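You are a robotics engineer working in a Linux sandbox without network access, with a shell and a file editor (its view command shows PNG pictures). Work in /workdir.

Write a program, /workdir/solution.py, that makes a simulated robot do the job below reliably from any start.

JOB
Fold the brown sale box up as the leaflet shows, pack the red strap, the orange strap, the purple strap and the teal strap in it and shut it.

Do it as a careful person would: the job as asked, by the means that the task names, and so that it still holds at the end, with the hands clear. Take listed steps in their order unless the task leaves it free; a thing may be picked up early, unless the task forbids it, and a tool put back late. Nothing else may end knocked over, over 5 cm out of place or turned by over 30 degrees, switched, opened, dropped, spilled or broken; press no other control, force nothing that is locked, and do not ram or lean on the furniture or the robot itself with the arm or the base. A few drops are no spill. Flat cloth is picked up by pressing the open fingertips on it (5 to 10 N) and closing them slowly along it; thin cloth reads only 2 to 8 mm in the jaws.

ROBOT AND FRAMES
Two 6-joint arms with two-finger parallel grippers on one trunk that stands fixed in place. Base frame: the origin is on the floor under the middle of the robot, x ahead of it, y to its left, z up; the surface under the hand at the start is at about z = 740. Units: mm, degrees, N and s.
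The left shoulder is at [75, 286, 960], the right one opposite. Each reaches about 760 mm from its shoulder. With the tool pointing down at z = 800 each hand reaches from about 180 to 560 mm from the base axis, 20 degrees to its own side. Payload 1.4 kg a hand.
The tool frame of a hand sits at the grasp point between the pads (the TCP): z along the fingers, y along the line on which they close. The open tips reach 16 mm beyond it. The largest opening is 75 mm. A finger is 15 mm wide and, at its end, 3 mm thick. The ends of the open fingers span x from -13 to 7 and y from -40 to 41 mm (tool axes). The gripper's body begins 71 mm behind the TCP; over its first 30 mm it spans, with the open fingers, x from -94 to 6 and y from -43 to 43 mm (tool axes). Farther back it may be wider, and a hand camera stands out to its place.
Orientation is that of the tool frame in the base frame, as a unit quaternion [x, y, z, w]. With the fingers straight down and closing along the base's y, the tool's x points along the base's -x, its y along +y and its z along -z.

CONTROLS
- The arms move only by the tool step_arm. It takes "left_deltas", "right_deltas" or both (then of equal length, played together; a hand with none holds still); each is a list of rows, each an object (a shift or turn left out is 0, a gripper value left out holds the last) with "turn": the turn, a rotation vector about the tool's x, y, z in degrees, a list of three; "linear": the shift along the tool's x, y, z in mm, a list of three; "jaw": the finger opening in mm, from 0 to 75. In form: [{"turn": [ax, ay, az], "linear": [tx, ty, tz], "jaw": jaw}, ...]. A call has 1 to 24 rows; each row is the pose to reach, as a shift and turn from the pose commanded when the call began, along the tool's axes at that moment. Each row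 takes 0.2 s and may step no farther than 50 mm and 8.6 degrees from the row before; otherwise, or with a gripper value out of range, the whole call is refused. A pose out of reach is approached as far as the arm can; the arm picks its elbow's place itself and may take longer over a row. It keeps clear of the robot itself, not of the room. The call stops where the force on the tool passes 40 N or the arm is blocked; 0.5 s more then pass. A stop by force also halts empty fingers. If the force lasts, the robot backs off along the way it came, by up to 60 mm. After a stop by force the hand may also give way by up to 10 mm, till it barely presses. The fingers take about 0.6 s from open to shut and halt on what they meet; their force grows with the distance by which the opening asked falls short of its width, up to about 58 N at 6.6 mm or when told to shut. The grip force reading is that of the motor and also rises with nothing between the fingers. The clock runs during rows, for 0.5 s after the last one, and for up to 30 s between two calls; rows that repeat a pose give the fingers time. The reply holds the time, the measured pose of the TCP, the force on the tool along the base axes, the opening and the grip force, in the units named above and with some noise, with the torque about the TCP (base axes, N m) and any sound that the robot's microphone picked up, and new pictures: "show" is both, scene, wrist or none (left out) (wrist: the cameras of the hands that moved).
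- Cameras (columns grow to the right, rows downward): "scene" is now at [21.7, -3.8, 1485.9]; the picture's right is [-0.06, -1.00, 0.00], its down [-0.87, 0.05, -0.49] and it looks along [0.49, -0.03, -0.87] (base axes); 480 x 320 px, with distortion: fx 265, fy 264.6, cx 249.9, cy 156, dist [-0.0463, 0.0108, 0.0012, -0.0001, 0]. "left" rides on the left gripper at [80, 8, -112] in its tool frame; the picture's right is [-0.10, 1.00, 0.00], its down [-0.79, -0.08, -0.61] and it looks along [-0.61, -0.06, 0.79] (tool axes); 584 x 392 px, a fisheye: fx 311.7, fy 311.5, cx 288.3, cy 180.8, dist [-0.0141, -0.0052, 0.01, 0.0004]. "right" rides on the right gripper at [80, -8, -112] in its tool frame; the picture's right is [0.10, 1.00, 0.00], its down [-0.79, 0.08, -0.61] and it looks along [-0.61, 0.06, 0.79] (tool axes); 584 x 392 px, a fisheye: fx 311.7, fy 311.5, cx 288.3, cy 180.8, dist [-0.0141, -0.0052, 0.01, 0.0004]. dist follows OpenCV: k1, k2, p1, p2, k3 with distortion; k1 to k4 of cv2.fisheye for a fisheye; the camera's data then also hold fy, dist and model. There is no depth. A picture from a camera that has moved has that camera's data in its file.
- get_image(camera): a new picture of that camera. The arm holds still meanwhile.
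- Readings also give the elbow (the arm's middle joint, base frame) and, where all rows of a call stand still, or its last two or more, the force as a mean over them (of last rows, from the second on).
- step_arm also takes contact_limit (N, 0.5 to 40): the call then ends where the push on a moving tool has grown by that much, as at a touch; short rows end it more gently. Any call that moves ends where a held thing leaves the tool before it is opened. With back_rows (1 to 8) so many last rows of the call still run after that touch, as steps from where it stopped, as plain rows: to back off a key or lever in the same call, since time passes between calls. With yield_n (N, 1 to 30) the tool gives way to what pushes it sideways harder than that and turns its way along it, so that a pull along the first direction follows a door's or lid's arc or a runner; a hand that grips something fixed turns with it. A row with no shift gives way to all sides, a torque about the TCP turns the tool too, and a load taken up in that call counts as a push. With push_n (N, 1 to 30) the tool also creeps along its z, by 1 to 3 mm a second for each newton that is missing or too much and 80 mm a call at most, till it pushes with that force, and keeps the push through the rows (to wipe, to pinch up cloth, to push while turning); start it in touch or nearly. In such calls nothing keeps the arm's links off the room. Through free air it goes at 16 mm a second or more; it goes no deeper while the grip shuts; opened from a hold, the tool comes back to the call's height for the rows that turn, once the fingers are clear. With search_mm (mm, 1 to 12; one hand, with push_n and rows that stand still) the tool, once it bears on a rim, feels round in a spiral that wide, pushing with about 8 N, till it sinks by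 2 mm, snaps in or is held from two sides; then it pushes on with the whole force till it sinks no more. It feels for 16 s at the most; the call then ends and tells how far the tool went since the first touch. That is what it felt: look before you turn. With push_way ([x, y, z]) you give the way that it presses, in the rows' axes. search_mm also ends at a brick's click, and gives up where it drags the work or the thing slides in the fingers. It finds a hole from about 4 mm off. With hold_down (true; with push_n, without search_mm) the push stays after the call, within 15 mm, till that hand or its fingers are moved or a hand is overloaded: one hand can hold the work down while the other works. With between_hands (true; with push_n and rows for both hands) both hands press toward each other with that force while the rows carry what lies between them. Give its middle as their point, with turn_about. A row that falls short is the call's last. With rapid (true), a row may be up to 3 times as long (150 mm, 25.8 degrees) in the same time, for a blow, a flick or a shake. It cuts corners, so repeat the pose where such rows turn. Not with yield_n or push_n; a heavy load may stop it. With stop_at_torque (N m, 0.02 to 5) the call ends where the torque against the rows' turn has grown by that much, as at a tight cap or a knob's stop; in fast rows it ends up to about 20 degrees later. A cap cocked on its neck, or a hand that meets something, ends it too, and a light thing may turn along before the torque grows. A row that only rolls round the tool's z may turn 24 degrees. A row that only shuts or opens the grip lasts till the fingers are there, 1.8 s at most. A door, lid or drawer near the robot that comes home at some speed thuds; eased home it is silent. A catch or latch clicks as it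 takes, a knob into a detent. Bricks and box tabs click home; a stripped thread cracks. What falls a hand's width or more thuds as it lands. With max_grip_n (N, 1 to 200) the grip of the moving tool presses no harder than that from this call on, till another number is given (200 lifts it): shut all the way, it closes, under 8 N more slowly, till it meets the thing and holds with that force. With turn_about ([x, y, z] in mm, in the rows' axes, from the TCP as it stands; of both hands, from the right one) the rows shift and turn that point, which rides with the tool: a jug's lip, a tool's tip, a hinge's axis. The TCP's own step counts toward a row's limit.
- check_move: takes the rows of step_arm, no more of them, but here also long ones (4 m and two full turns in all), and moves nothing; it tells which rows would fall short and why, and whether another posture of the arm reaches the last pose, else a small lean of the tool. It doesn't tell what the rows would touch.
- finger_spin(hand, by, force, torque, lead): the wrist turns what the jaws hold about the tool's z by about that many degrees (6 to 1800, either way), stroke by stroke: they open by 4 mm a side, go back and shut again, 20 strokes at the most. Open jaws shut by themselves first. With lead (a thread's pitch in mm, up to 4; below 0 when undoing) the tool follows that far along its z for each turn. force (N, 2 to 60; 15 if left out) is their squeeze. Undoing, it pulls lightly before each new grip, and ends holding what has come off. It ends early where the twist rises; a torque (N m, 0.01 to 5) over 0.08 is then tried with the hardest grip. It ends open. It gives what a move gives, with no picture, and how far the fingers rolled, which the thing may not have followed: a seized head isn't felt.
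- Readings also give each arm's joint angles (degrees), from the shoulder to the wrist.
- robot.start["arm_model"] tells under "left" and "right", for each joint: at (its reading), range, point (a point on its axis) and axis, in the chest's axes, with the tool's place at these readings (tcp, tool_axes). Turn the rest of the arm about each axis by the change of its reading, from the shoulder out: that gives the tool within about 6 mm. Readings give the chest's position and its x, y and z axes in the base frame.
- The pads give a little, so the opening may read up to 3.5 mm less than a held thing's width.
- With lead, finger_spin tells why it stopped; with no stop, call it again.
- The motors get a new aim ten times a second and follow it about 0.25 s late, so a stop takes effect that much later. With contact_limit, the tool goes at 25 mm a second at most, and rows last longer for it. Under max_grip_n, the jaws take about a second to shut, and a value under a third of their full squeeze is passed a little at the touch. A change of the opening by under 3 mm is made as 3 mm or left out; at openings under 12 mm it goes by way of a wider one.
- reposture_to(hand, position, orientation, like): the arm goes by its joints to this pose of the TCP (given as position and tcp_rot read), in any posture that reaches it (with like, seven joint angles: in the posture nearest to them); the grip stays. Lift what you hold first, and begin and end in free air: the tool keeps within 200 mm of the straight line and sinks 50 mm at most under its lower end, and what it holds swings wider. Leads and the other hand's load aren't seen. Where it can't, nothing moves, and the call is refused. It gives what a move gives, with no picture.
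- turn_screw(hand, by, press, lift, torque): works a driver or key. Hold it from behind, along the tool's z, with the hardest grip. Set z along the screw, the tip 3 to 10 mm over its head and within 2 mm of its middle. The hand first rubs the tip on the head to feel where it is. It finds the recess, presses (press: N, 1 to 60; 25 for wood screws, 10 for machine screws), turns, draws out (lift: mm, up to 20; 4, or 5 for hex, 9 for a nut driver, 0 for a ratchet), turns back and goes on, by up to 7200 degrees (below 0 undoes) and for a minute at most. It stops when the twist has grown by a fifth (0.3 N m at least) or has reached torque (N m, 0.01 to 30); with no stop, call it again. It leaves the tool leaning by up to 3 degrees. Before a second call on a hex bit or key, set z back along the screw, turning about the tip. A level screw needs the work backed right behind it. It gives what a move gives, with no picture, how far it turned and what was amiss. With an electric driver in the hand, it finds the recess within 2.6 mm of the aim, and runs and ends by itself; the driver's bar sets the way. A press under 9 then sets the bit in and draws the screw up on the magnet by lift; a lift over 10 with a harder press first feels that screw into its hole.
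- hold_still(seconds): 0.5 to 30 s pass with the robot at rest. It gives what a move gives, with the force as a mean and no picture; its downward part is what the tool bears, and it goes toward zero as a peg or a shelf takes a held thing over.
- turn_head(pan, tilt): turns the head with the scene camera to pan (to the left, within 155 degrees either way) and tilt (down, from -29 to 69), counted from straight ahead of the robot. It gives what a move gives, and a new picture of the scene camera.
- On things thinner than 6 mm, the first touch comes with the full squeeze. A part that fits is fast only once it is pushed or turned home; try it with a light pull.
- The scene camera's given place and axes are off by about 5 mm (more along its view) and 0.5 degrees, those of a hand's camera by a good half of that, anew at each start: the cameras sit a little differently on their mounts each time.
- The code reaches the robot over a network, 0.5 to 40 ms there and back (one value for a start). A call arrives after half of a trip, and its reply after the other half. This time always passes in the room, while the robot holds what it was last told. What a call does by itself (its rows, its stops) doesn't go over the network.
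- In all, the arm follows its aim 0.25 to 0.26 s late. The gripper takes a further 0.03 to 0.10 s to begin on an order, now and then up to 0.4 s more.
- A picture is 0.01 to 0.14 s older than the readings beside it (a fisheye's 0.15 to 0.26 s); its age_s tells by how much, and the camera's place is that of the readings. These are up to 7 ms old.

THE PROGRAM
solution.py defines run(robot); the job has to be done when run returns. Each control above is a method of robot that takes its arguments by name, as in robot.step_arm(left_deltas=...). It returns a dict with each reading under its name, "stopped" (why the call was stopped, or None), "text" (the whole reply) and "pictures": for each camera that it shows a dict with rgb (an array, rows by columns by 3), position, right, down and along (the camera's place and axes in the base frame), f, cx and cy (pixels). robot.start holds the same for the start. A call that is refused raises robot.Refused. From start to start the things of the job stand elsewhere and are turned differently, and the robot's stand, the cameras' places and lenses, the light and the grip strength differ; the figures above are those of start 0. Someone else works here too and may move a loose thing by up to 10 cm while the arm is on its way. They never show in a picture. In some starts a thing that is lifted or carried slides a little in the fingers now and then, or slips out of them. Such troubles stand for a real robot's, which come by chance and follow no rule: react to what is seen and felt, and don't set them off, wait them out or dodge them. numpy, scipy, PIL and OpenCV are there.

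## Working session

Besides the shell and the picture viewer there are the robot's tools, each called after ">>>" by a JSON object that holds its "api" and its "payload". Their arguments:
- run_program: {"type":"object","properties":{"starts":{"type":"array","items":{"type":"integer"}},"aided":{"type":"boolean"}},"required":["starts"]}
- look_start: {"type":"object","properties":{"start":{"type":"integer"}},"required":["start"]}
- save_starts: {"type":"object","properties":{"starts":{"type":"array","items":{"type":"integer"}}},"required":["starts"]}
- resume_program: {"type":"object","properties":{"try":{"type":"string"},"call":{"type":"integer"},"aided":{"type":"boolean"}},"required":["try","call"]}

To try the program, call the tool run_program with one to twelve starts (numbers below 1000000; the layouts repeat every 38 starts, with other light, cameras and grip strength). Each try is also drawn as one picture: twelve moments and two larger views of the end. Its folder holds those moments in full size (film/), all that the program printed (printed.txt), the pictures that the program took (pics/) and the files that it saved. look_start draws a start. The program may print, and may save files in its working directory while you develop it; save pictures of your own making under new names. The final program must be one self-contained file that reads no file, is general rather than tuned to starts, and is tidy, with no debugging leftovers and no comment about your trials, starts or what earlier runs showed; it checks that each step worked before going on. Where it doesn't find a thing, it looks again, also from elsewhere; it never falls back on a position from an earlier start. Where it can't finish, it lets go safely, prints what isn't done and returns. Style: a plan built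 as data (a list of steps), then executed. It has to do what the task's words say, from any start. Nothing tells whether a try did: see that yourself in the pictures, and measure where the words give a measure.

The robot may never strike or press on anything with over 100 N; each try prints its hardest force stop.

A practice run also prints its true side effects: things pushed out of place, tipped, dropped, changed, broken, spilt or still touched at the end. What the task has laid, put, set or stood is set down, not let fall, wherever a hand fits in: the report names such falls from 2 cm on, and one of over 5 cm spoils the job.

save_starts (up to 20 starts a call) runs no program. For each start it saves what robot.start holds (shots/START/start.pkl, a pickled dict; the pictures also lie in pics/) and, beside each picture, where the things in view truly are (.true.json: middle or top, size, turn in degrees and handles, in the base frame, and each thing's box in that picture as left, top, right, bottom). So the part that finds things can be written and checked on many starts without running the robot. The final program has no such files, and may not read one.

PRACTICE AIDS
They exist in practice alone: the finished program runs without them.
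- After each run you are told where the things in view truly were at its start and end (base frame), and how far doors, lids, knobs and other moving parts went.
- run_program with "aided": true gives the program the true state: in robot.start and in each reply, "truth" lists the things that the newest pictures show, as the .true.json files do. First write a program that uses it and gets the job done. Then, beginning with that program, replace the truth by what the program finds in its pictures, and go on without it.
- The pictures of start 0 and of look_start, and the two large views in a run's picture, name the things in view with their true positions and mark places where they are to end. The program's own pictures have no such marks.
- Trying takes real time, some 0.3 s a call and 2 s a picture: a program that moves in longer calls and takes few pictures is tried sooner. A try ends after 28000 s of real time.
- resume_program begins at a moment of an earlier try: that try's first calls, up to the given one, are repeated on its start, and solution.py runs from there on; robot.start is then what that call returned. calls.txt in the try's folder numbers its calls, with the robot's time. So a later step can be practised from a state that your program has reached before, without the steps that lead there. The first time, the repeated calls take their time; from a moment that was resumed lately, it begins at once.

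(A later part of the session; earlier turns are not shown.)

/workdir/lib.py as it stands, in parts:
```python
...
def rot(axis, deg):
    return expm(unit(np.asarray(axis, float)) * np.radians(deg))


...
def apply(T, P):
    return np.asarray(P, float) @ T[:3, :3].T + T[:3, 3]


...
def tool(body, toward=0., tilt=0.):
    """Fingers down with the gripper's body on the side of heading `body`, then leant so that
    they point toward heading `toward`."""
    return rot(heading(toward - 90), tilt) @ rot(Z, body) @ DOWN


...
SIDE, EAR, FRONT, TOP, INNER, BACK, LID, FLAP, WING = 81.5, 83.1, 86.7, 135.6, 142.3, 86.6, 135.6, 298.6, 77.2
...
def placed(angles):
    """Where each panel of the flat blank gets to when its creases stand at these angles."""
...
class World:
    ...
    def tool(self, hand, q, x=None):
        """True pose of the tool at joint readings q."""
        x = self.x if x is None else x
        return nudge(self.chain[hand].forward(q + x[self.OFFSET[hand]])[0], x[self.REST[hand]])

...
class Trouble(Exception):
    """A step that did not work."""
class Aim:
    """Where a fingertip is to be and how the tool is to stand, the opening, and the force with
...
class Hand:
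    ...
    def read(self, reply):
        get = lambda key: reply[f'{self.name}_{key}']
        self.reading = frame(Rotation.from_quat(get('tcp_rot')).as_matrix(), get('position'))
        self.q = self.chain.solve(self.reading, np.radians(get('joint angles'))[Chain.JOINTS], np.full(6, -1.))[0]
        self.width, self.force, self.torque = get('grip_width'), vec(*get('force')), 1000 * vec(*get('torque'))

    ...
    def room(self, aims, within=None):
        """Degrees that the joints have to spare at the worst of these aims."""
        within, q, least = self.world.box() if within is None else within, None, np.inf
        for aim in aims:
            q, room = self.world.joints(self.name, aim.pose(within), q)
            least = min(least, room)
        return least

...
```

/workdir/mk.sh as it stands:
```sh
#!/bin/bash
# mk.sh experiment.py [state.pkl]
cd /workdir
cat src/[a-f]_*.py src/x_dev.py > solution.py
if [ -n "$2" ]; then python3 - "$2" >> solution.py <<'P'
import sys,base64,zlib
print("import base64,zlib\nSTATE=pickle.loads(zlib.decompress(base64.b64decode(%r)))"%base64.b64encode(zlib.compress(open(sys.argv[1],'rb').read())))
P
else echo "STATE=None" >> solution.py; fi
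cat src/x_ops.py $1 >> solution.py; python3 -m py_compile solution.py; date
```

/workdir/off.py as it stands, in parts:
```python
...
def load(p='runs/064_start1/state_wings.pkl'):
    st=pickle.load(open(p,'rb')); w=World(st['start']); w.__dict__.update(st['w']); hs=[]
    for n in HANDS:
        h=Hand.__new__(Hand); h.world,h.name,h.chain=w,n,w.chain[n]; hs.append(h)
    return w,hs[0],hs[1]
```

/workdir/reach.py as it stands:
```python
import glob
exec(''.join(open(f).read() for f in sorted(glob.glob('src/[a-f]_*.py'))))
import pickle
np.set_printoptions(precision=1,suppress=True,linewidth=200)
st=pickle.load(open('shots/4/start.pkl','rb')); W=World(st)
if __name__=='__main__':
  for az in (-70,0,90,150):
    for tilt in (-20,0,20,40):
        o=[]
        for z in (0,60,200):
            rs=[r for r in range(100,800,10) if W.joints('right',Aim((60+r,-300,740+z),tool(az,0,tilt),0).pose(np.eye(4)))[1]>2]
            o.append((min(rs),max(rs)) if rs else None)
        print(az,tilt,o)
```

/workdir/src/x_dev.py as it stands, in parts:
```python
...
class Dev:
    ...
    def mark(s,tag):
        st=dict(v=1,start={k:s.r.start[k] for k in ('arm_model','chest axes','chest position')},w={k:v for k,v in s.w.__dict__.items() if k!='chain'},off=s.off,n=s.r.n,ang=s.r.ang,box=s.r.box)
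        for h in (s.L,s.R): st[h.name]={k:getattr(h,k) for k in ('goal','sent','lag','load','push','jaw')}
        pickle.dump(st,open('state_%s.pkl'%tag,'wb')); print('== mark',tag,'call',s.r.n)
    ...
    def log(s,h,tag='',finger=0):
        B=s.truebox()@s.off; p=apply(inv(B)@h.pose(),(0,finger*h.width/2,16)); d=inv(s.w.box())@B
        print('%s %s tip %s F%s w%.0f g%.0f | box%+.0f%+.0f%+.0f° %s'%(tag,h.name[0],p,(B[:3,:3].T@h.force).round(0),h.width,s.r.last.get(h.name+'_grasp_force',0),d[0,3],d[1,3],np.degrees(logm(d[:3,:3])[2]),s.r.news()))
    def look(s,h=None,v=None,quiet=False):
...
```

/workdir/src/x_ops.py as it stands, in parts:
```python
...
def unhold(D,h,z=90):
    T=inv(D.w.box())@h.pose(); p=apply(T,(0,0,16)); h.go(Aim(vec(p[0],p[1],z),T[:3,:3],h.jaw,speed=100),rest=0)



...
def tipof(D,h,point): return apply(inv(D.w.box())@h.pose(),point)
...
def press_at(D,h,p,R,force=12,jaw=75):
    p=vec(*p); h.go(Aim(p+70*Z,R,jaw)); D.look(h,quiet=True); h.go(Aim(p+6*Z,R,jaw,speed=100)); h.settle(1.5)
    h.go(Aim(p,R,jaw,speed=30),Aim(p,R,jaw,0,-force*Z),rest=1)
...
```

View /workdir/start0/pics/000_scene.png

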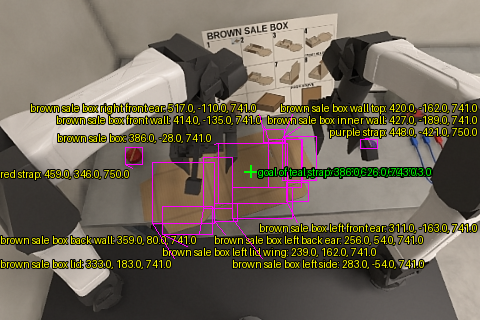

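```bash
cd /workdir && ls runs/075_start1 runs/075_start1/film && cat runs/075_start1/printed.txt | head -80 && cat lay.py ov.py mont.py off.py && ls shots/0 shots/0/pics
```

```text
runs/075_start1:
calls.txt
film
film.png
pics
printed.txt
solution.py
state_lifted.pkl
state_tucked.pkl
state_winged.pkl
views.pkl

runs/075_start1/film:
00_1176s.png
01_1212s.png
02_1212s.png
03_1214s.png
04_1214s.png
05_1238s.png
06_1238s.png
07_1242s.png
08_1242s.png
09_1251s.png
10_1251s.png
11_1262s.png
grasp l tip [-88.4 233.8  12.1] F[-5.  2.  3.] w27 g1 | box+1-0+0° W- 49 BE- 87 FE- 90 F 89 T 88 I 91 FL 94 S- 90 FE+ 90 S+ 90 W+ 95 BE+ 86
grasp l tip [-75.9 233.   16.7] F[ 0. -0.  3.] w2 g46 | box+1-1+0° W- 90
a35 l tip [-76.4 202.2  88.6] F[-2.  4. -3.] w2 g0 | box+0+0-0° L 1 B 30
a68 l tip [-76.3 139.6 135.7] F[-4. 10. -4.] w2 g0 | box+0+0+0° B 60 BE+ 88
off l tip [-91.  210.6 151.2] F[-0. -0. -2.] w62 g0 | box+0+0+0° W- 55 L -1 B 17
== mark lifted call 653
hold r tip [ 13.1 -80.2  55. ] F[-0.  0. 23.] w75 g0 | box+0-0+0° F 90
[15, 21, 27, 28, 32, 37, 44, 44, 45, 47, 51]
115 l tip [-107.5   37.   156.4] F[-1.  4.  0.] w50 g0 | box+1-19+2° L 16 BE- 90 B 90 F 90 T 95 I 85 BE+ 87
  look None 0.57 box [ 398.9 -109.6] 5.2 err [-6.  -0.8] -0.2 
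x-50 l tip [-85.2  14.  158. ] F[-2.  4. -0.] w50 g0 | box+0-0+0° W- 61 L 24
x-38 l tip [-74.6  13.3 158.9] F[-4.  4. -1.] w50 g1 | box+0-0+0° W- 83
x-33 l tip [-73.7  11.  158.2] F[-6.  4. -0.] w50 g1 | box+0-0+0° W- 84 L 25
  look None 0.82 box [ 400.1 -110.9] 5.5 err [-7.   0.6] -0.5 
== mark winged call 667
G125 l tip [-72.1  -4.9 144.4] F[-5.  5. -1.] w50 g1 | box-0-0+0° W- 92 L 35
G135 l tip [-71.8 -19.2 127.2] F[-4.  5. -0.] w50 g1 | box-0-1+0° L 45
G145 l tip [-71.2 -31.4 109.2] F[-4.  5.  0.] w50 g1 | box-0-1+0° W- 95 L 54 FL 104
G155 l tip [-70.9 -41.   89.4] F[-5.  6.  2.] w50 g1 | box-0-1+0° W- 96 L 64 FL 116
free l tip [-72.7 -33.7 109.5] F[-4.  2.  5.] w36 g3 | box+1-1+0° W- 88 L 65
  look None 0.48 box [ 400.1 -110.9] 5.5 err [-6.1 -0.5] -0.5 
G162 l tip [-71.7 -30.7 108.5] F[-5.  7.  9.] w22 g6 | box+5-4-2° L 67
G168 l tip [-71.2 -30.2 108.4] F[-8. 13. 12.] w20 g5 | box+5-4-3° L 70 FL 113 tilt1
G173 l tip [-71.9 -31.3 108. ] F[-9. 15. 15.] w20 g6 | box+6-4-3°  tilt2
== mark tucked call 676
pressed l tip [-75.2 -30.4  55.9] F[ 1. -3. 13.] w19 g0 | box+45-27+1° L 90 FL 94
off l tip [-70.2 -34.3  65.6] F[-2.  4. -0.] w19 g0 | box+45-27+1° 
TROUBLE the left hand does not reach that far
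from reach import *
import json
def things(s):
    o={}
    for f in glob.glob(f'shots/{s}/pics/*.true.json'):
        t=json.load(open(f))
        for x in t['things']: o[x['name']]=x
    return o
if __name__=='__main__':
    t=json.load(open('shots/4/pics/000_scene.true.json')); print([k for k in t])
    ims=[]
    for s in range(38):
        T=things(s); im=np.full((200,300,3),255,np.uint8)
        px=lambda p:np.round(np.c_[150-np.asarray(p)[...,1].ravel()/4,220-np.asarray(p)[...,0].ravel()/4]).astype(np.int32)
        b=T['brown sale box']; B=frame(rot(Z,b['yaw']),(*b['centre'][:2],0))
        for n in NAMES: cv2.fillPoly(im,[px(apply(B,[(*c,0) for c in PANELS[n][3]]))],(90,140,190) if n!='base' else (40,80,130))
        C=frame(rot(Z,0 if abs(b['yaw'])<90 else 180),(np.clip(b['centre'][0]-50,385,460),b['centre'][1],0))
        for n in NAMES: cv2.polylines(im,[px(apply(C,[(*c,0) for c in PANELS[n][3]]))],True,(0,160,0))
        for n,c in (('red',(0,0,220)),('orange',(0,140,255)),('purple',(160,0,130)),('teal',(140,140,0))): cv2.circle(im,tuple(map(int,px(T[n+' strap']['centre'])[0])),6,c,-1)
        for n in T:
            if 'blue' in n or 'cable' in n: cv2.circle(im,tuple(map(int,px(T[n]['centre'])[0])),3,(0,0,0),-1)
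        cv2.line(im,(0,170),(300,170),(0,0,0)); cv2.rectangle(im,(0,0),(299,199),(128,128,128))
        cv2.putText(im,'%d: %d,%d,%d'%(s,*b['centre'][:2],b['yaw']),(3,192),0,.5,(0,0,0),1); ims.append(im)
    from mont import mont
    mont(ims,6,'v/a.png')
from lib import *
import pickle,sys
from mont import mont
def overlay(v,gain=1.3):
    data,hand,cam,box,ang=v; P=Picture(data); im=np.clip(np.asarray(data['rgb'])[...,::-1]*gain,0,255).astype(np.uint8).copy()
    panels=placed(ang); T=np.array([panels[n] for n in NAMES])[MARK_PANEL]
    Q=np.einsum('nij,nj->ni',T[:,:3,:3],MARKS)+T[:,:3,3]; eye=apply(inv(box),cam[:3,3])
    w,d=first_hit(panels,eye,Q); ok=(w<0)|(d>.97); C=apply(inv(cam)@box,Q); ok&=C[:,2]>10
    for u,v_ in P.project(C[ok]): cv2.circle(im,(int(round(u)),int(round(v_))),0,(0,255,0),-1)
    return im
if __name__=='__main__':
    ims=[]
    for a in sys.argv[1:]:
        r,i=a.split(':'); import glob
        ims.append(overlay(pickle.load(open(glob.glob('runs/%s*/views.pkl'%r)[0],'rb'))[int(i)]))
    mont(ims,2,'v/a.png',1.15,sys.argv[1:])
import sys,cv2,numpy as np
def mont(files,cols,out,scale=1.0,labels=None):
    ims=[cv2.imread(f) if isinstance(f,str) else f for f in files]
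    ims=[cv2.resize(i,None,fx=scale,fy=scale,interpolation=cv2.INTER_CUBIC if scale>1 else cv2.INTER_AREA) for i in ims]
    h=max(i.shape[0] for i in ims); w=max(i.shape[1] for i in ims)
    rows=(len(ims)+cols-1)//cols
    M=np.zeros((rows*h,cols*w,3),np.uint8)
    for k,i in enumerate(ims):
        if labels: cv2.putText(i,str(labels[k]),(4,16),0,0.55,(0,255,255),2)
        M[k//cols*h:k//cols*h+i.shape[0],k%cols*w:k%cols*w+i.shape[1]]=i
    cv2.imwrite(out,M)
if __name__=='__main__':
    out,cols,scale=sys.argv[1],int(sys.argv[2]),float(sys.argv[3])
    fs=sys.argv[4:]
    mont(fs,cols,out,scale,[f.split('/')[-1][:-4] for f in fs])
from lib import *
import pickle
np.set_printoptions(precision=1,suppress=True,linewidth=200)
def load(p='runs/064_start1/state_wings.pkl'):
    st=pickle.load(open(p,'rb')); w=World(st['start']); w.__dict__.update(st['w']); hs=[]
    for n in HANDS:
        h=Hand.__new__(Hand); h.world,h.name,h.chain=w,n,w.chain[n]; hs.append(h)
    return w,hs[0],hs[1]
shots/0:
pics
start.pkl

shots/0/pics:
000_left.json
000_left.png
000_left.true.json
000_right.json
000_right.png
000_right.true.json
000_scene.json
000_scene.png
000_scene.true.json
```

```bash
cd /workdir && cat src/[a-f]_*.py > lib.py && python3 lay.py && cp v/a.png v/lay.png && python3 -c "
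import json
t=json.load(open('shots/0/pics/000_scene.true.json'))
for x in t['things']: print({k:v for k,v in x.items() if k not in ('box',)})
print({k:v for k,v in t.items() if k!='things'})
" | cut -c1-260
```

```text
['time_s', 'things']
{'name': 'brown sale box', 'centre': [386.0, -28.0, 741.0], 'size': [163.0, 173.0, 3.0], 'yaw': 14.0, 'tilt': 0, 'foot_top_z': [740.0, 743.0]}
{'name': 'red strap', 'centre': [459.0, 346.0, 750.0], 'size': [50.0, 50.0, 20.0], 'yaw': 171.0, 'tilt': 0, 'foot_top_z': [740.0, 760.0]}
{'name': 'brown sale box inside', 'top': [386.0, -26.0, 743.0], 'size': [136.0, 136.0], 'yaw': 14.0}
{'name': 'orange strap', 'centre': [588.0, 158.0, 750.0], 'size': [50.0, 50.0, 20.0], 'yaw': -93.0, 'tilt': 0, 'foot_top_z': [740.0, 760.0]}
{'name': 'purple strap', 'centre': [448.0, -421.0, 750.0], 'size': [50.0, 50.0, 20.0], 'yaw': -174.0, 'tilt': 0, 'foot_top_z': [740.0, 760.0]}
{'name': 'teal strap', 'centre': [543.0, -419.0, 750.0], 'size': [50.0, 50.0, 20.0], 'yaw': -169.0, 'tilt': 0, 'foot_top_z': [740.0, 760.0]}
{'name': 'brown sale box left front ear', 'centre': [311.0, -163.0, 741.0], 'handles': [[326.0, -182.0, 741.0]], 'moves': 'turns', 'axis': [-0.97, -0.25, 0.0], 'pivot': [303.0, -134.0, 741.0], 'now': -0.0, 'shut_open': [90.0, 0.0]}
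{'name': 'brown sale box inner wall', 'centre': [427.0, -189.0, 741.0], 'handles': [[431.0, -205.0, 741.0]], 'moves': 'turns', 'axis': [-0.97, -0.25, 0.0], 'pivot': [421.0, -166.0, 741.0], 'now': 0.0, 'shut_open': [90.0, 0.0]}
{'name': 'brown sale box wall top', 'centre': [420.0, -162.0, 741.0], 'moves': 'turns', 'axis': [-0.97, -0.25, 0.0], 'pivot': [420.0, -159.0, 741.0], 'now': -0.0, 'shut_open': [90.0, 0.0]}
{'name': 'brown sale box front wall', 'centre': [414.0, -135.0, 741.0], 'moves': 'turns', 'axis': [-0.97, -0.25, 0.0], 'pivot': [408.0, -111.0, 741.0], 'now': -0.0, 'shut_open': [90.0, 0.0]}
{'name': 'brown sale box left back ear', 'centre': [256.0, 54.0, 741.0], 'handles': [[261.0, 76.0, 741.0]], 'moves': 'turns', 'axis': [0.97, 0.25, 0.0], 'pivot': [262.0, 27.0, 741.0], 'now': 0.0, 'shut_open': [90.0, 0.0]}
{'name': 'brown sale box back wall', 'centre': [359.0, 80.0, 741.0], 'moves': 'turns', 'axis': [0.97, 0.25, 0.0], 'pivot': [365.0, 56.0, 741.0], 'now': -0.0, 'shut_open': [90.0, 0.0]}
{'name': 'brown sale box left lid wing', 'centre': [239.0, 162.0, 741.0], 'handles': [[223.0, 170.0, 741.0]], 'moves': 'turns', 'axis': [-0.25, 0.97, 0.0], 'pivot': [258.0, 164.0, 741.0], 'now': 0.0, 'shut_open': [90.0, 0.0]}
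{'name': 'brown sale box left side', 'centre': [283.0, -54.0, 741.0], 'moves': 'turns', 'axis': [-0.25, 0.97, 0.0], 'pivot': [307.0, -48.0, 741.0], 'now': 0.0, 'shut_open': [90.0, 0.0]}
{'name': 'brown sale box lid', 'centre': [333.0, 183.0, 741.0], 'moves': 'turns', 'axis': [0.97, 0.25, 0.0], 'pivot': [353.0, 104.0, 741.0], 'now': 0.0, 'shut_open': [90.0, 0.0]}
{'name': 'brown sale box right front ear', 'centre': [517.0, -110.0, 741.0], 'handles': [[518.0, -134.0, 741.0]], 'moves': 'turns', 'axis': [-0.97, -0.25, 0.0], 'pivot': [510.0, -82.0, 741.0], 'now': -0.0, 'shut_open': [90.0, 0.0]}
{'time_s': 0.0}
```

View /workdir/v/lay.png

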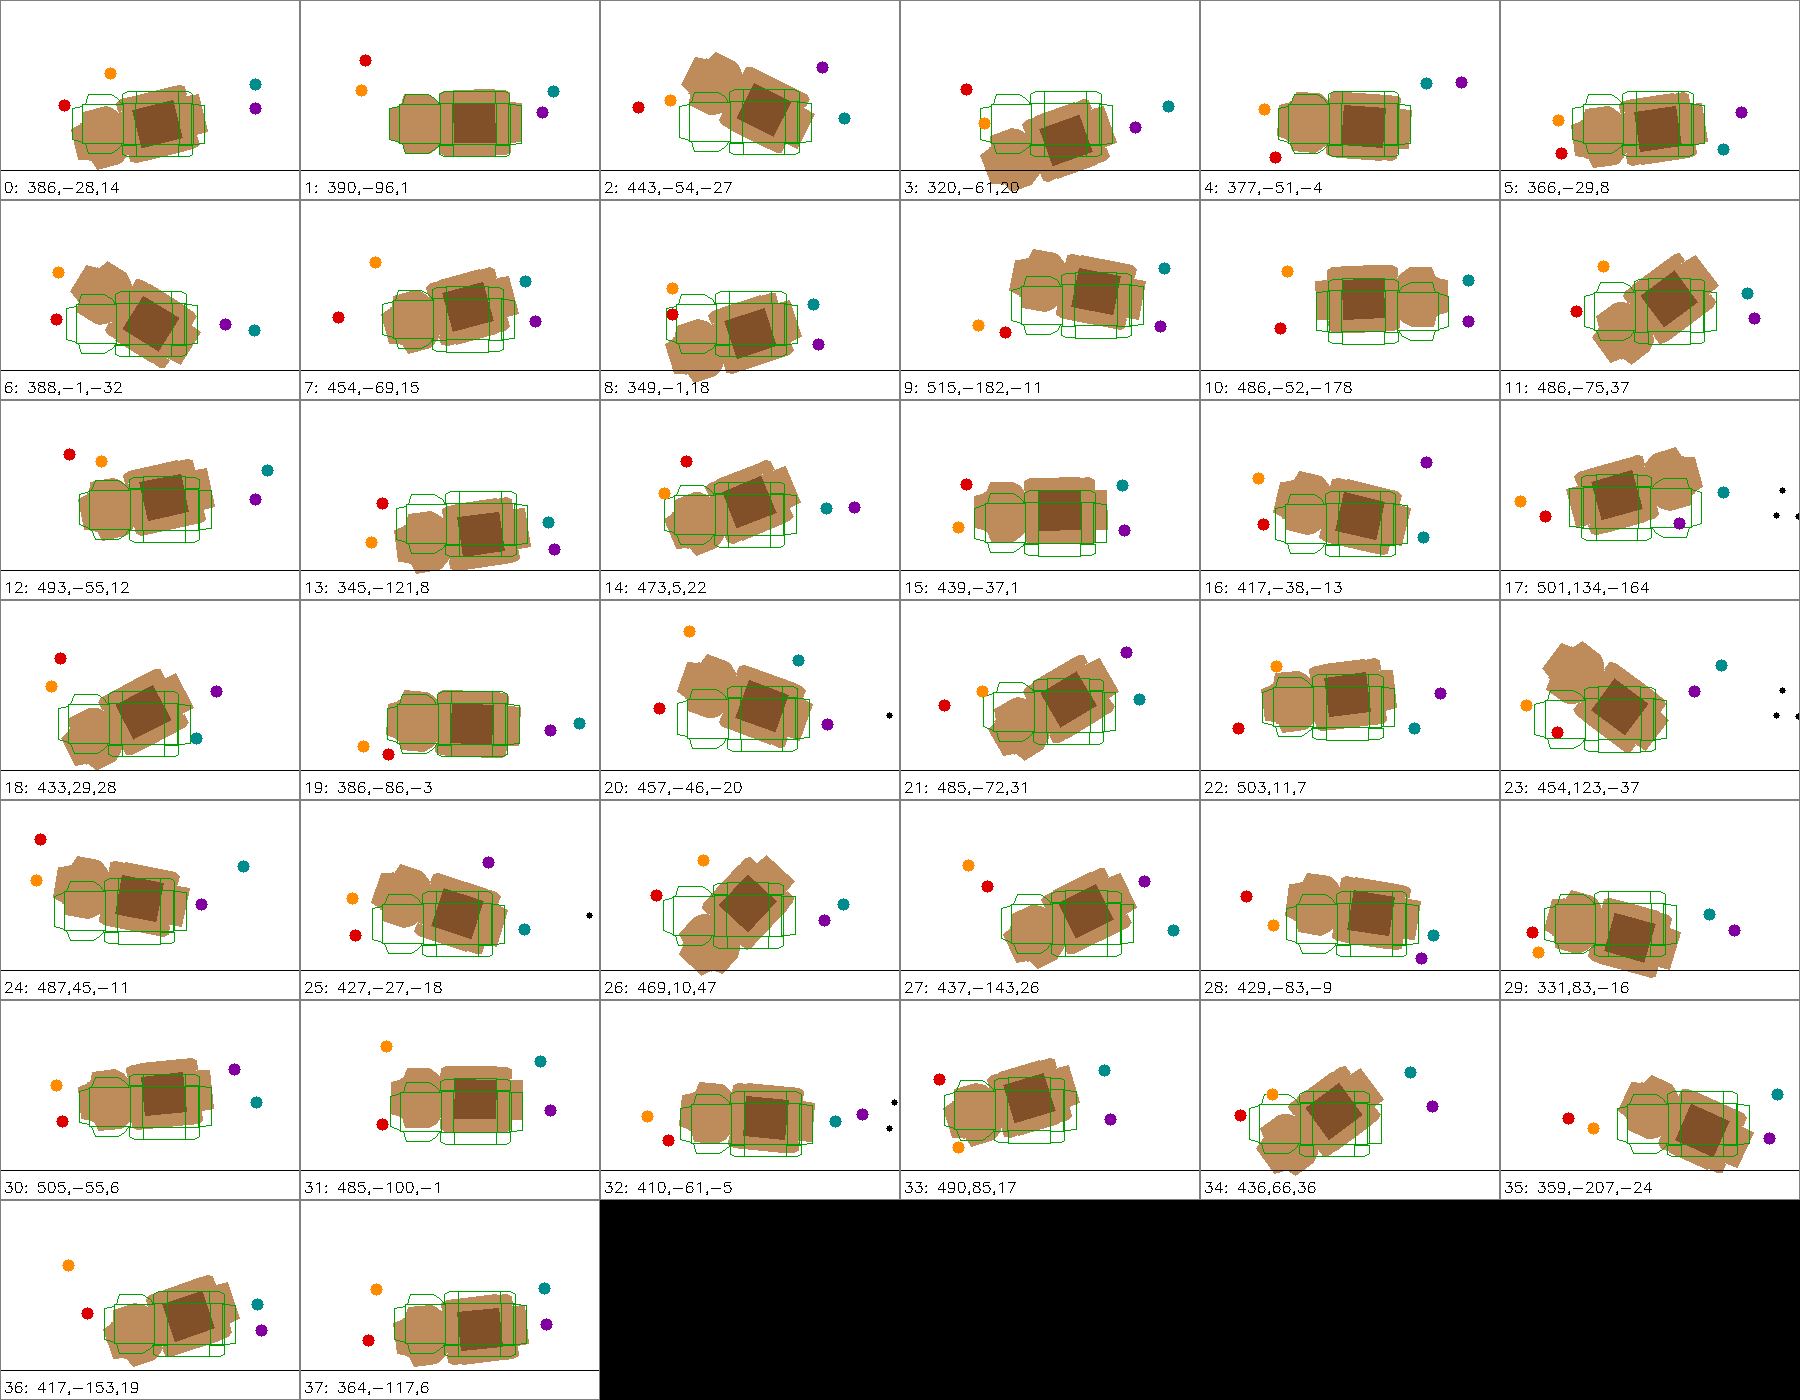

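View /workdir/runs/075_start1/film.png

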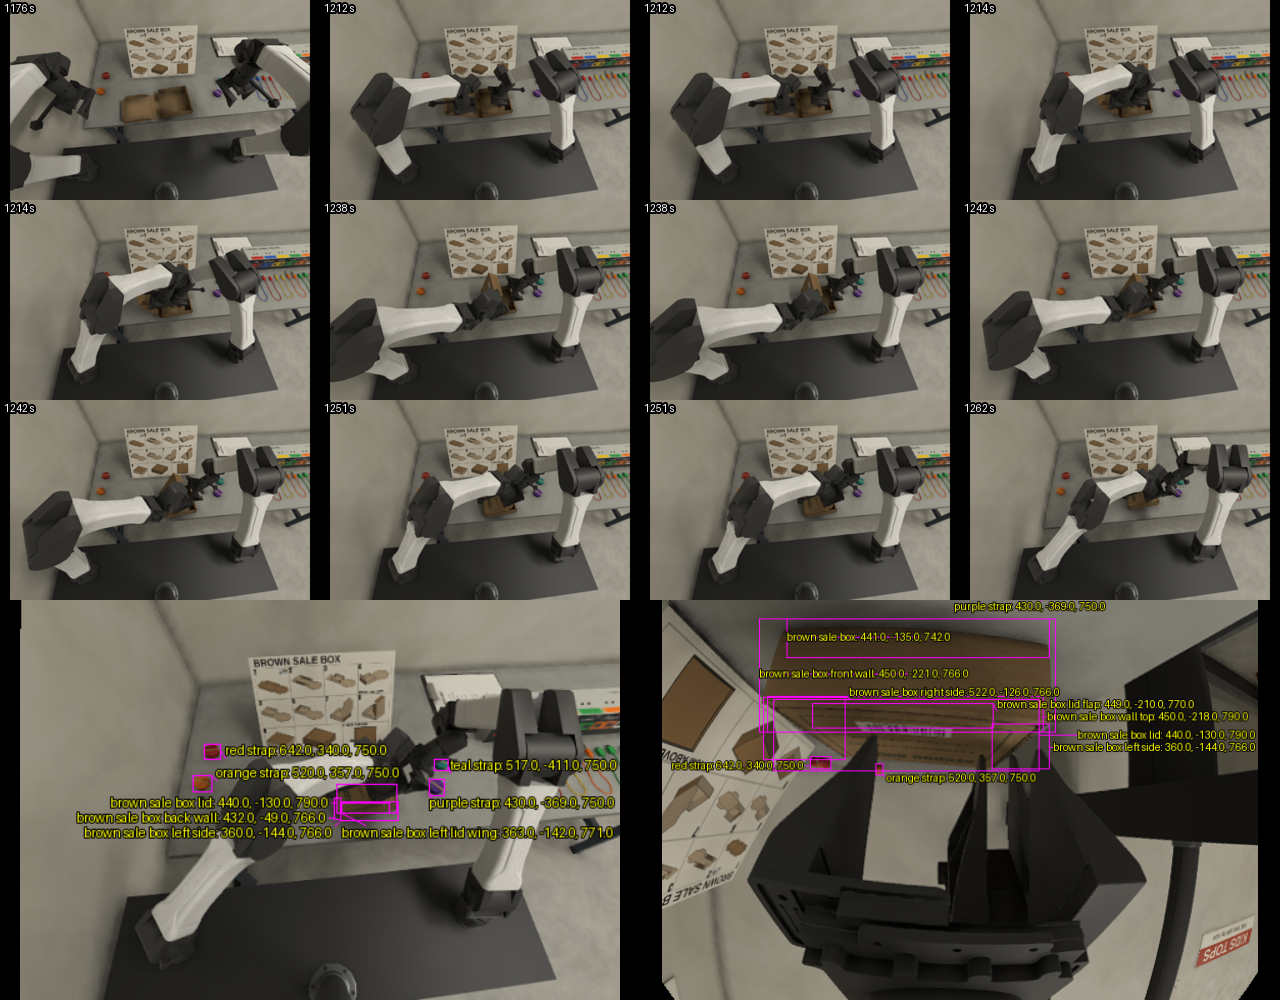

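```bash
cd /workdir && cat > e.py <<'E'
def shut(D,L,R):
    unhold(D,R,120); press_at(D,R,(0,-83.5,53),tool(90,90,48),13); D.log(R,'hold'); h=L
    def A(G,x,psi=30,push=0,speed=100,w=50,out=0,r=120):
        T=placed(dict(back=min(G,90),lid=max(G-90,0)))['lid']; t=np.interp(G,(45,120,170),(50,48,45))
        Rr=rot(-X,t)@rot(-Y,psi)@tool(-90); f=int(np.sign(Rr[0,1]))
        return Aim(apply(T,(x,LID+r,-out)),Rr,w,f,push*X,speed=speed)
    def lg(t): D.log(h,t,-int(np.sign(A(90,0).R[0,1]))); R.read(D.r.last); D.log(R,'      ')
    h.go(Aim((-30,330,200),A(20,0,0).R,50),Aim((-30,325,40),A(20,0,0).R,50),rest=0)
    for Gs in ((12,20,35,50),(65,80),(92,105),(115,)):
        h.go(*[A(G,np.interp(G,(50,100),(-10,-60)),np.interp(G,(90,115),(0,30)),r=np.interp(G,(50,100),(135,120))) for G in Gs]); lg('G%d'%Gs[-1])
    D.look()
    for x,p in ((-45,2),(-33,3)): h.go(A(115,x,push=p,speed=50)); lg('x%d'%x)
    D.mark('winged')
    for G in (135,152):
        h.go(A(G-10,-33,push=3),A(G,-33,push=3)); lg('G%d'%G)
        if np.linalg.norm(h.force)>13: D.look(); raise Trouble('jam')
    h.go(A(152,-40),A(152,-40,-5),A(152,20,-5),A(152,20,0)); lg('free'); D.look()
    for G in (162,168,173): h.go(A(G,20,0)); lg('G%d'%G)
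    D.mark('tucked')
    R.go(Aim((0,-88,58),tool(90,90,48),75,speed=50),Aim((0,-130,75),tool(90,90,48),75))
    h.go(A(177,20,0),A(181,20,0)); a=A(181,20,0); a.push=-8*Z; h.go(a); lg('pressed')
    h.go(A(181,20,0,out=8,speed=30)); lg('off'); h.go(A(181,20,0,out=60,r=40)); D.look(); lg('off')
    for i in range(2): D.r.hold_still(seconds=20); D.look(); print(D.r.ang['lid'],D.r.ang['back'])
def go(D,L,R):
    shut(D,L,R)
E
./mk.sh e.py runs/075_start1/state_lifted.pkl
```

```text
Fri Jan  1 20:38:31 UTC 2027
```

>>> {"api": "resume_program", "payload": {"try": "075_start1", "call": 653, "aided": true}}

```text
start 1: the program crashed; ended at 1248 s after 17 calls; force stops 0; side effects: none; picture: runs/076_start1/film.png
truly, at the start (base frame, mm): brown sale box middle [390.0, -96.0, 741.0], turned 1.0 degrees; red strap middle [642.0, 340.0, 750.0], turned 92.0 degrees; brown sale box inside top [390.0, -94.0, 743.0], turned 1.0 degrees; orange strap middle [520.0, 357.0, 750.0], turned -107.0 degrees; purple strap middle [430.0, -369.0, 750.0], turned 40.0 degrees; teal strap middle [517.0, -411.0, 750.0], turned 61.0 degrees; brown sale box left lid wing middle [289.0, 122.0, 741.0], turned to 0.0 degrees (shut 90.0, open 0.0); brown sale box lid middle [385.0, 121.0, 741.0], turned to 0.0 degrees (shut 90.0, open 0.0); brown sale box left back ear middle [282.0, 12.0, 741.0], turned to 0.0 degrees (shut 90.0, open 0.0); brown sale box back wall middle [387.0, 15.0, 741.0], turned to -0.0 degrees (shut 90.0, open 0.0); brown sale box left front ear middle [287.0, -211.0, 741.0], turned to -0.0 degrees (shut 90.0, open 0.0); brown sale box front wall middle [393.0, -207.0, 741.0], turned to -0.0 degrees (shut 90.0, open 0.0); brown sale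 box wall top middle [394.0, -235.0, 741.0], turned to -0.0 degrees (shut 90.0, open 0.0); brown sale box inner wall middle [395.0, -263.0, 741.0], turned to 0.0 degrees (shut 90.0, open 0.0); brown sale box lid flap middle [382.0, 222.0, 741.0], turned to 0.0 degrees (shut 90.0, open 0.0); brown sale box left side middle [284.0, -99.0, 741.0], turned to -0.0 degrees (shut 90.0, open 0.0)
truly, at the end (base frame, mm): brown sale box middle [403.0, -217.0, 741.0], turned 9.0 degrees; red strap middle [642.0, 340.0, 750.0], turned 92.0 degrees; orange strap middle [520.0, 357.0, 750.0], turned -107.0 degrees; teal strap middle [517.0, -411.0, 750.0], turned 61.0 degrees; brown sale box left side middle [322.0, -229.0, 766.0], turned to 89.8 degrees (shut 90.0, open 0.0); brown sale box inner wall middle [415.0, -295.0, 766.0], turned to 88.6 degrees (shut 90.0, open 0.0); brown sale box front wall middle [417.0, -303.0, 766.0], turned to 89.4 degrees (shut 90.0, open 0.0); brown sale box wall top middle [416.0, -299.0, 791.0], turned to 90.5 degrees (shut 90.0, open 0.0); brown sale box right side middle [484.0, -204.0, 766.0], turned to 90.0 degrees (shut 90.0, open 0.0); brown sale box right front ear middle [468.0, -291.0, 766.0], turned to 89.6 degrees (shut 90.0, open 0.0); brown sale box left back ear middle [336.0, -142.0, 766.0], turned to 87.3 degrees (shut 90.0, open 0.0); brown sale box right back ear middle [443.0, -125.0, 766.0], turned to 86.8 degrees (shut 90.0, open 0.0); brown sale box back wall middle [386.0, -108.0, 748.0], turned to 16.3 degrees (shut 90.0, open 0.0); brown sale box lid middle [370.0, -7.0, 776.0], turned to -1.5 degrees (shut 90.0, open 0.0); brown sale box left lid wing middle [283.0, -21.0, 792.0], turned to 55.2 degrees (shut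 90.0, open 0.0); brown sale box right lid wing middle [445.0, 3.0, 795.0], turned to 94.6 degrees (shut 90.0, open 0.0)
truly, parts that move: brown sale box left lid wing turns from 90 (shut) to 0 (open) degrees: 0 at the start, 0 to 90.2 on the way, 55.2 at the end; brown sale box lid turns from 90 (shut) to 0 (open) degrees: 0 at the start, -1.5 to 5.6 on the way, -1.5 at the end; brown sale box left back ear turns from 90 (shut) to 0 (open) degrees: 0 at the start, 0 to 87.7 on the way, 87.3 at the end; brown sale box back wall turns from 90 (shut) to 0 (open) degrees: -0 at the start, -0 to 16.9 on the way, 16.3 at the end; brown sale box left front ear turns from 90 (shut) to 0 (open) degrees: -0 at the start, -0 to -0 on the way, -0 at the end; brown sale box front wall turns from 90 (shut) to 0 (open) degrees: -0 at the start, -0 to 89.6 on the way, 89.4 at the end; brown sale box wall top turns from 90 (shut) to 0 (open) degrees: -0 at the start, -0 to 90.5 on the way, 90.5 at the end; brown sale box inner wall turns from 90 (shut) to 0 (open) degrees: 0 at the start, 0 to 91.4 on the way, 88.6 at the end
 0. -0.  1.] w50 g0 | box+5-125+6° 
       r tip [-18.4  28.9  21.9] F[ 1. -0.  1.] w75 g0 | box+5-125+6° 
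G115 l tip [-95.1 152.2 142. ] F[-0.  3.  0.] w50 g0 | box+5-125+6° 
       r tip [-18.6  28.8  21.8] F[1. 0. 1.] w75 g0 | box+5-125+6° 
  look None 0.77 box [ 409.1 -214.1] 9.9 err [-6.5 -1.8] -0.9 
x-45 l tip [-74.5  17.9 149. ] F[-1.  6. -0.] w50 g0 | box+0+0+0° L -2
       r tip [-16.3  26.7  21.4] F[ 1. -1.  1.] w75 g0 | box+0+0+0° 
x-33 l tip [-57.   15.3 154.1] F[-1.  4. -1.] w50 g0 | box+0+0+0° 
       r tip [-16.5  26.7  21.3] F[ 0. -1.  2.] w75 g0 | box+0+0+0° 
== mark winged call 667
G135 l tip [-50.3  -5.7 139.5] F[-2. 11.  4.] w51 g3 | box+0+0+0° 
       r tip [-11.5  10.9  17.1] F[ 1. -5. -2.] w75 g0 | box+0+0+0° 
   !! left hand OOR: row 1 (row 1: the arm would meet the other arm; short by 4.0 mm and 0.0 degrees)
Traceback (most recent call last):
  File "solution.py", line 641, in run
    try: go(D,D.L,D.R)
         ~~^^^^^^^^^^^
  File "solution.py", line 908, in go
    shut(D,L,R)
    ~~~~^^^^^^^
  File "solution.py", line 898, in shut
    h.go(A(G-10,-33,push=3),A(G,-33,push=3)); lg('G%d'%G)
    ~~~~^^^^^^^^^^^^^^^^^^^^^^^^^^^^^^^^^^^^
  File "solution.py", line 514, in go
    return play({self: [(q, jaw) for (q, _), jaw in zip(rows, jaws)]}, **options)
  File "solution.py", line 561, in play
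    hand.restart()
    ~~~~~~~~~~~~^^
  File "solution.py", line 467, in restart
    self.command(self.q)
    ~~~~~~~~~~~~^^^^^^^^
  File "solution.py", line 472, in command
    self.read(self.robot.reposture_to(
              ~~~~~~~~~~~~~~~~~~~~~~~^
  File "solution.py", line 586, in f
    r=getattr(s.r,k)(**kw); s.n+=1; s.note(r); s.last=r; return r
Refused: it found no way there; nothing moved
```

```bash
cd /workdir && head -14 runs/076_start1/printed.txt; python3 mont.py v/a.png 3 0.8 runs/076_start1/film/0[0-8]*.png
```

```text
hold r tip [ -1.7 -80.4  55.6] F[-1. -0. 16.] w75 g0 | box+0-0-0° W- 55 L -1 BE- 88 B 17 FE- 90 F 89 T 88 I 91 FL 94 S- 90 FE+ 90 S+ 90 W+ 95 BE+ 87
G50 l tip [-56.3 229.8 144.2] F[ 0.  1. -2.] w50 g0 | box+4-23+2° L 6 T 90 I 89
       r tip [ -7.7 -64.1  43.9] F[-0. -1. 10.] w75 g0 | box+4-23+2° 
G80 l tip [-71.3 248.6 177.4] F[-2.  3. -0.] w50 g0 | box+5-125+6° 
       r tip [-18.1  28.8  22.1] F[ 1. -1.  1.] w75 g0 | box+5-125+6° 
G105 l tip [-93.1 176.4 157.7] F[ 0. -0.  1.] w50 g0 | box+5-125+6° 
       r tip [-18.4  28.9  21.9] F[ 1. -0.  1.] w75 g0 | box+5-125+6° 
G115 l tip [-95.1 152.2 142. ] F[-0.  3.  0.] w50 g0 | box+5-125+6° 
       r tip [-18.6  28.8  21.8] F[1. 0. 1.] w75 g0 | box+5-125+6° 
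  look None 0.77 box [ 409.1 -214.1] 9.9 err [-6.5 -1.8] -0.9 
x-45 l tip [-74.5  17.9 149. ] F[-1.  6. -0.] w50 g0 | box+0+0+0° L -2
       r tip [-16.3  26.7  21.4] F[ 1. -1.  1.] w75 g0 | box+0+0+0° 
x-33 l tip [-57.   15.3 154.1] F[-1.  4. -1.] w50 g0 | box+0+0+0° 
       r tip [-16.5  26.7  21.3] F[ 0. -1.  2.] w75 g0 | box+0+0+0° 
```

View /workdir/v/a.png

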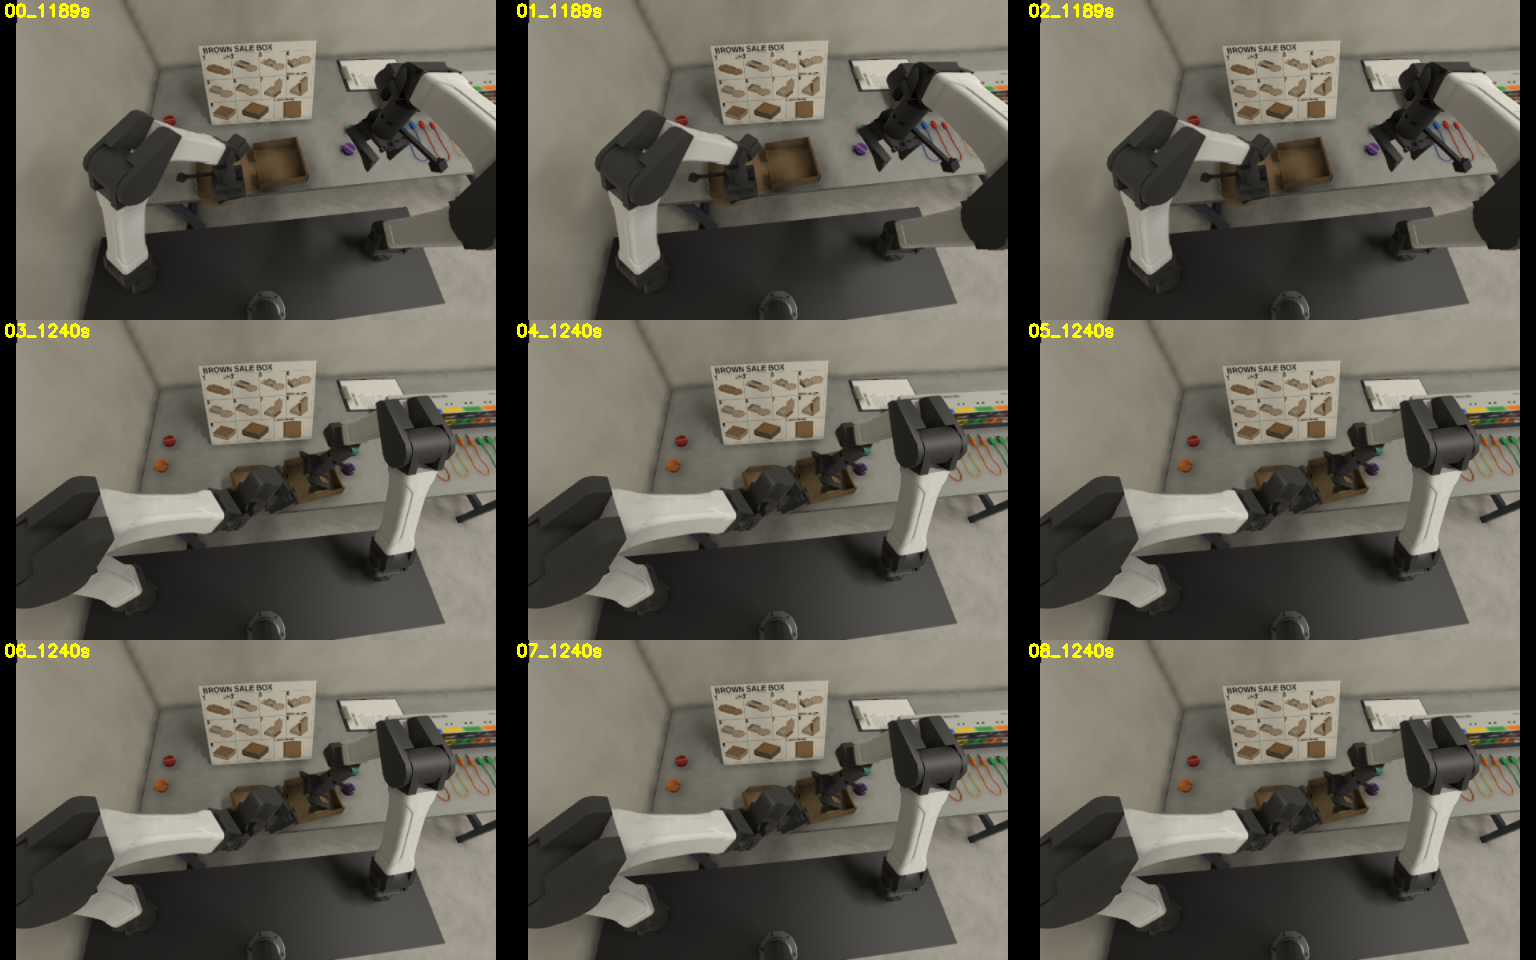

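```bash
cd /workdir && cat > t1.py <<'E'
from off import *
w,L,R=load('runs/075_start1/state_lifted.pkl')
print(np.degrees(L.chain.limits))
for bx,by in ((390,-90),(450,-90),(400,-20),(400,-150)):
    w.x[:3]=bx,by,0
    print('box',bx,by)
    for t in (45,55,65,75):
      for az,yaw in ((0,0),(0,20),(45,0),(90,0),(-90,0)):
        o=[]
        for G in (10,30,60,90):
            T=placed(dict(back=min(G,90),lid=max(G-90,0)))['lid']
            Rr=rot(Z,yaw)@rot(-X,t)@tool(az)
            o.append(int(L.room([Aim(apply(T,(0,LID+135,0)),Rr,0)])))
        print('  t',t,'az',az,'yaw',yaw,o,end=';')
      print()
E
python3 t1.py
```

```text
[[-148.  173.]
 [ -88.  118.]
 [  14.  175.]
 [ -88.   88.]
 [   2.  178.]
 [-118.  118.]]
box 390 -90
  t 45 az 0 yaw 0 [42, 42, 43, 47];  t 45 az 0 yaw 20 [45, 46, 51, 58];  t 45 az 45 yaw 0 [43, 42, 43, 40];  t 45 az 90 yaw 0 [35, 30, 14, -4];  t 45 az -90 yaw 0 [36, 41, 46, 49];
  t 55 az 0 yaw 0 [33, 32, 33, 38];  t 55 az 0 yaw 20 [35, 36, 42, 52];  t 55 az 45 yaw 0 [33, 33, 33, 37];  t 55 az 90 yaw 0 [33, 33, 15, -7];  t 55 az -90 yaw 0 [29, 33, 35, 41];
  t 65 az 0 yaw 0 [23, 23, 23, 29];  t 65 az 0 yaw 20 [25, 26, 34, 45];  t 65 az 45 yaw 0 [24, 23, 23, 29];  t 65 az 90 yaw 0 [24, 23, 15, -13];  t 65 az -90 yaw 0 [20, 22, 25, 33];
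  t 75 az 0 yaw 0 [14, 13, 13, 21];  t 75 az 0 yaw 20 [15, 17, 27, 38];  t 75 az 45 yaw 0 [15, 14, 13, 19];  t 75 az 90 yaw 0 [16, 14, 11, -26];  t 75 az -90 yaw 0 [3, 13, 14, 24];
box 450 -90
  t 45 az 0 yaw 0 [42, 37, 34, 37];  t 45 az 0 yaw 20 [45, 46, 50, 56];  t 45 az 45 yaw 0 [43, 40, 38, 43];  t 45 az 90 yaw 0 [34, 29, 15, 0];  t 45 az -90 yaw 0 [35, 39, 38, 40];
  t 55 az 0 yaw 0 [33, 32, 33, 37];  t 55 az 0 yaw 20 [35, 36, 41, 49];  t 55 az 45 yaw 0 [33, 33, 33, 36];  t 55 az 90 yaw 0 [33, 33, 17, -3];  t 55 az -90 yaw 0 [29, 33, 34, 39];
  t 65 az 0 yaw 0 [23, 23, 23, 28];  t 65 az 0 yaw 20 [25, 27, 33, 43];  t 65 az 45 yaw 0 [23, 23, 23, 27];  t 65 az 90 yaw 0 [24, 23, 17, -9];  t 65 az -90 yaw 0 [21, 22, 24, 30];
  t 75 az 0 yaw 0 [14, 13, 13, 19];  t 75 az 0 yaw 20 [16, 18, 26, 38];  t 75 az 45 yaw 0 [15, 13, 13, 19];  t 75 az 90 yaw 0 [15, 14, 13, -22];  t 75 az -90 yaw 0 [7, 13, 14, 22];
box 400 -20
  t 45 az 0 yaw 0 [38, 32, 31, 40];  t 45 az 0 yaw 20 [43, 43, 46, 52];  t 45 az 45 yaw 0 [40, 34, 34, 43];  t 45 az 90 yaw 0 [43, 37, 30, 9];  t 45 az -90 yaw 0 [19, 24, 34, 42];
  t 55 az 0 yaw 0 [32, 28, 32, 34];  t 55 az 0 yaw 20 [33, 33, 36, 44];  t 55 az 45 yaw 0 [33, 29, 33, 34];  t 55 az 90 yaw 0 [36, 32, 33, 9];  t 55 az -90 yaw 0 [9, 15, 33, 36];
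  t 65 az 0 yaw 0 [20, 19, 23, 24];  t 65 az 0 yaw 20 [22, 23, 26, 36];  t 65 az 45 yaw 0 [22, 21, 23, 24];  t 65 az 90 yaw 0 [25, 24, 23, 7];  t 65 az -90 yaw 0 [-3, 3, 22, 26];
  t 75 az 0 yaw 0 [2, 3, 13, 14];  t 75 az 0 yaw 20 [13, 13, 17, 30];  t 75 az 45 yaw 0 [5, 6, 14, 14];  t 75 az 90 yaw 0 [9, 10, 14, 0];  t 75 az -90 yaw 0 [-22, -16, 13, 16];
box 400 -150
  t 45 az 0 yaw 0 [43, 43, 46, 49];  t 45 az 0 yaw 20 [49, 50, 55, 54];  t 45 az 45 yaw 0 [43, 43, 45, 32];  t 45 az 90 yaw 0 [20, 15, 1, -13];  t 45 az -90 yaw 0 [44, 45, 48, 50];
  t 55 az 0 yaw 0 [33, 33, 36, 41];  t 55 az 0 yaw 20 [39, 41, 48, 51];  t 55 az 45 yaw 0 [33, 33, 35, 28];  t 55 az 90 yaw 0 [23, 17, 0, -17];  t 55 az -90 yaw 0 [34, 35, 39, 45];
  t 65 az 0 yaw 0 [23, 23, 26, 34];  t 65 az 0 yaw 20 [30, 33, 41, 46];  t 65 az 45 yaw 0 [22, 23, 26, 21];  t 65 az 90 yaw 0 [22, 18, -4, -24];  t 65 az -90 yaw 0 [23, 24, 29, 38];
  t 75 az 0 yaw 0 [12, 13, 18, 27];  t 75 az 0 yaw 20 [22, 25, 36, 39];  t 75 az 45 yaw 0 [12, 13, 17, 9];  t 75 az 90 yaw 0 [12, 13, -16, -36];  t 75 az -90 yaw 0 [13, 14, 20, 31];
```

```bash
cd /workdir && cat > e.py <<'E'
def lidaim(G,x=0,psi=0,az=0,push=0,speed=100,w=0,out=0,r=135):
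    T=placed(dict(back=min(G,90),lid=max(G-90,0)))['lid']; t=np.interp(G,(35,90,170),(62,48,45))
    return Aim(apply(T,(x,LID+r,-out)),rot(-X,t)@rot(-Y,psi)@tool(az),w,-1 if az>-45 else 1,push*X,speed=speed)
def backup(D,h):
    A=lidaim
    h.go(Aim((0,330,200),A(20).R,0),Aim((0,320,45),A(20).R,0),rest=0)
    for Gs in ((12,20,35,50),(65,80,92),(100,)):
        h.go(*[A(G) for G in Gs],rest=20 if Gs[-1]==100 else 1); D.log(h,'G%d'%Gs[-1])
    h.go(A(80),A(60),A(40),A(25)); D.log(h,'rest')
def shut(D,L,R):
    unhold(D,R,120); press_at(D,R,(0,-83.5,53),tool(90,90,48),13); D.log(R,'hold'); h=L
    def A(G,x,psi=30,az=-90,w=50,r=120,**k): return lidaim(G,x,psi,az,w=w,r=r,**k)
    def lg(t): D.log(h,t,-1); R.read(D.r.last); print('      R',R.force.round(),tipof(D,R,(0,0,16)))
    h.go(*[lidaim(G) for G in (25,40,55,70,85)]); lg('85')
    h.go(A(90,-20,0,-40,0,130),A(95,-40,0,-90,0,125),A(105,-60,10),A(115,-60)); lg('115')
    D.look()
    for x,p in ((-45,2),(-33,3)): h.go(A(115,x,push=p,speed=50)); lg('x%d'%x)
    D.mark('winged')
    for G in (135,152):
        h.go(A(G-10,-33,push=3),A(G,-33,push=3)); lg('G%d'%G)
        if np.linalg.norm(h.force)>13: D.look(); raise Trouble('jam')
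    h.go(A(152,-40),A(152,-40,-5),A(152,20,-5),A(152,20,0)); lg('free'); D.look()
    for G in (162,168,173): h.go(A(G,20,0)); lg('G%d'%G)
    D.mark('tucked')
    R.go(Aim((0,-88,58),tool(90,90,48),75,speed=50),Aim((0,-130,75),tool(90,90,48),75))
    h.go(A(177,20,0),A(181,20,0)); a=A(181,20,0); a.push=-8*Z; h.go(a); lg('pressed')
    h.go(A(181,20,0,out=8,speed=30)); lg('off'); h.go(A(181,20,0,out=60,r=40)); D.look(); lg('off')
    for i in range(2): D.r.hold_still(seconds=20); D.look(); print(D.r.ang['lid'],D.r.ang['back'])
def go(D,L,R):
    backup(D,L); D.mark('back')
    shut(D,L,R)
E
./mk.sh e.py runs/075_start1/state_lifted.pkl
```

```text
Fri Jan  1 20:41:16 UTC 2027
```

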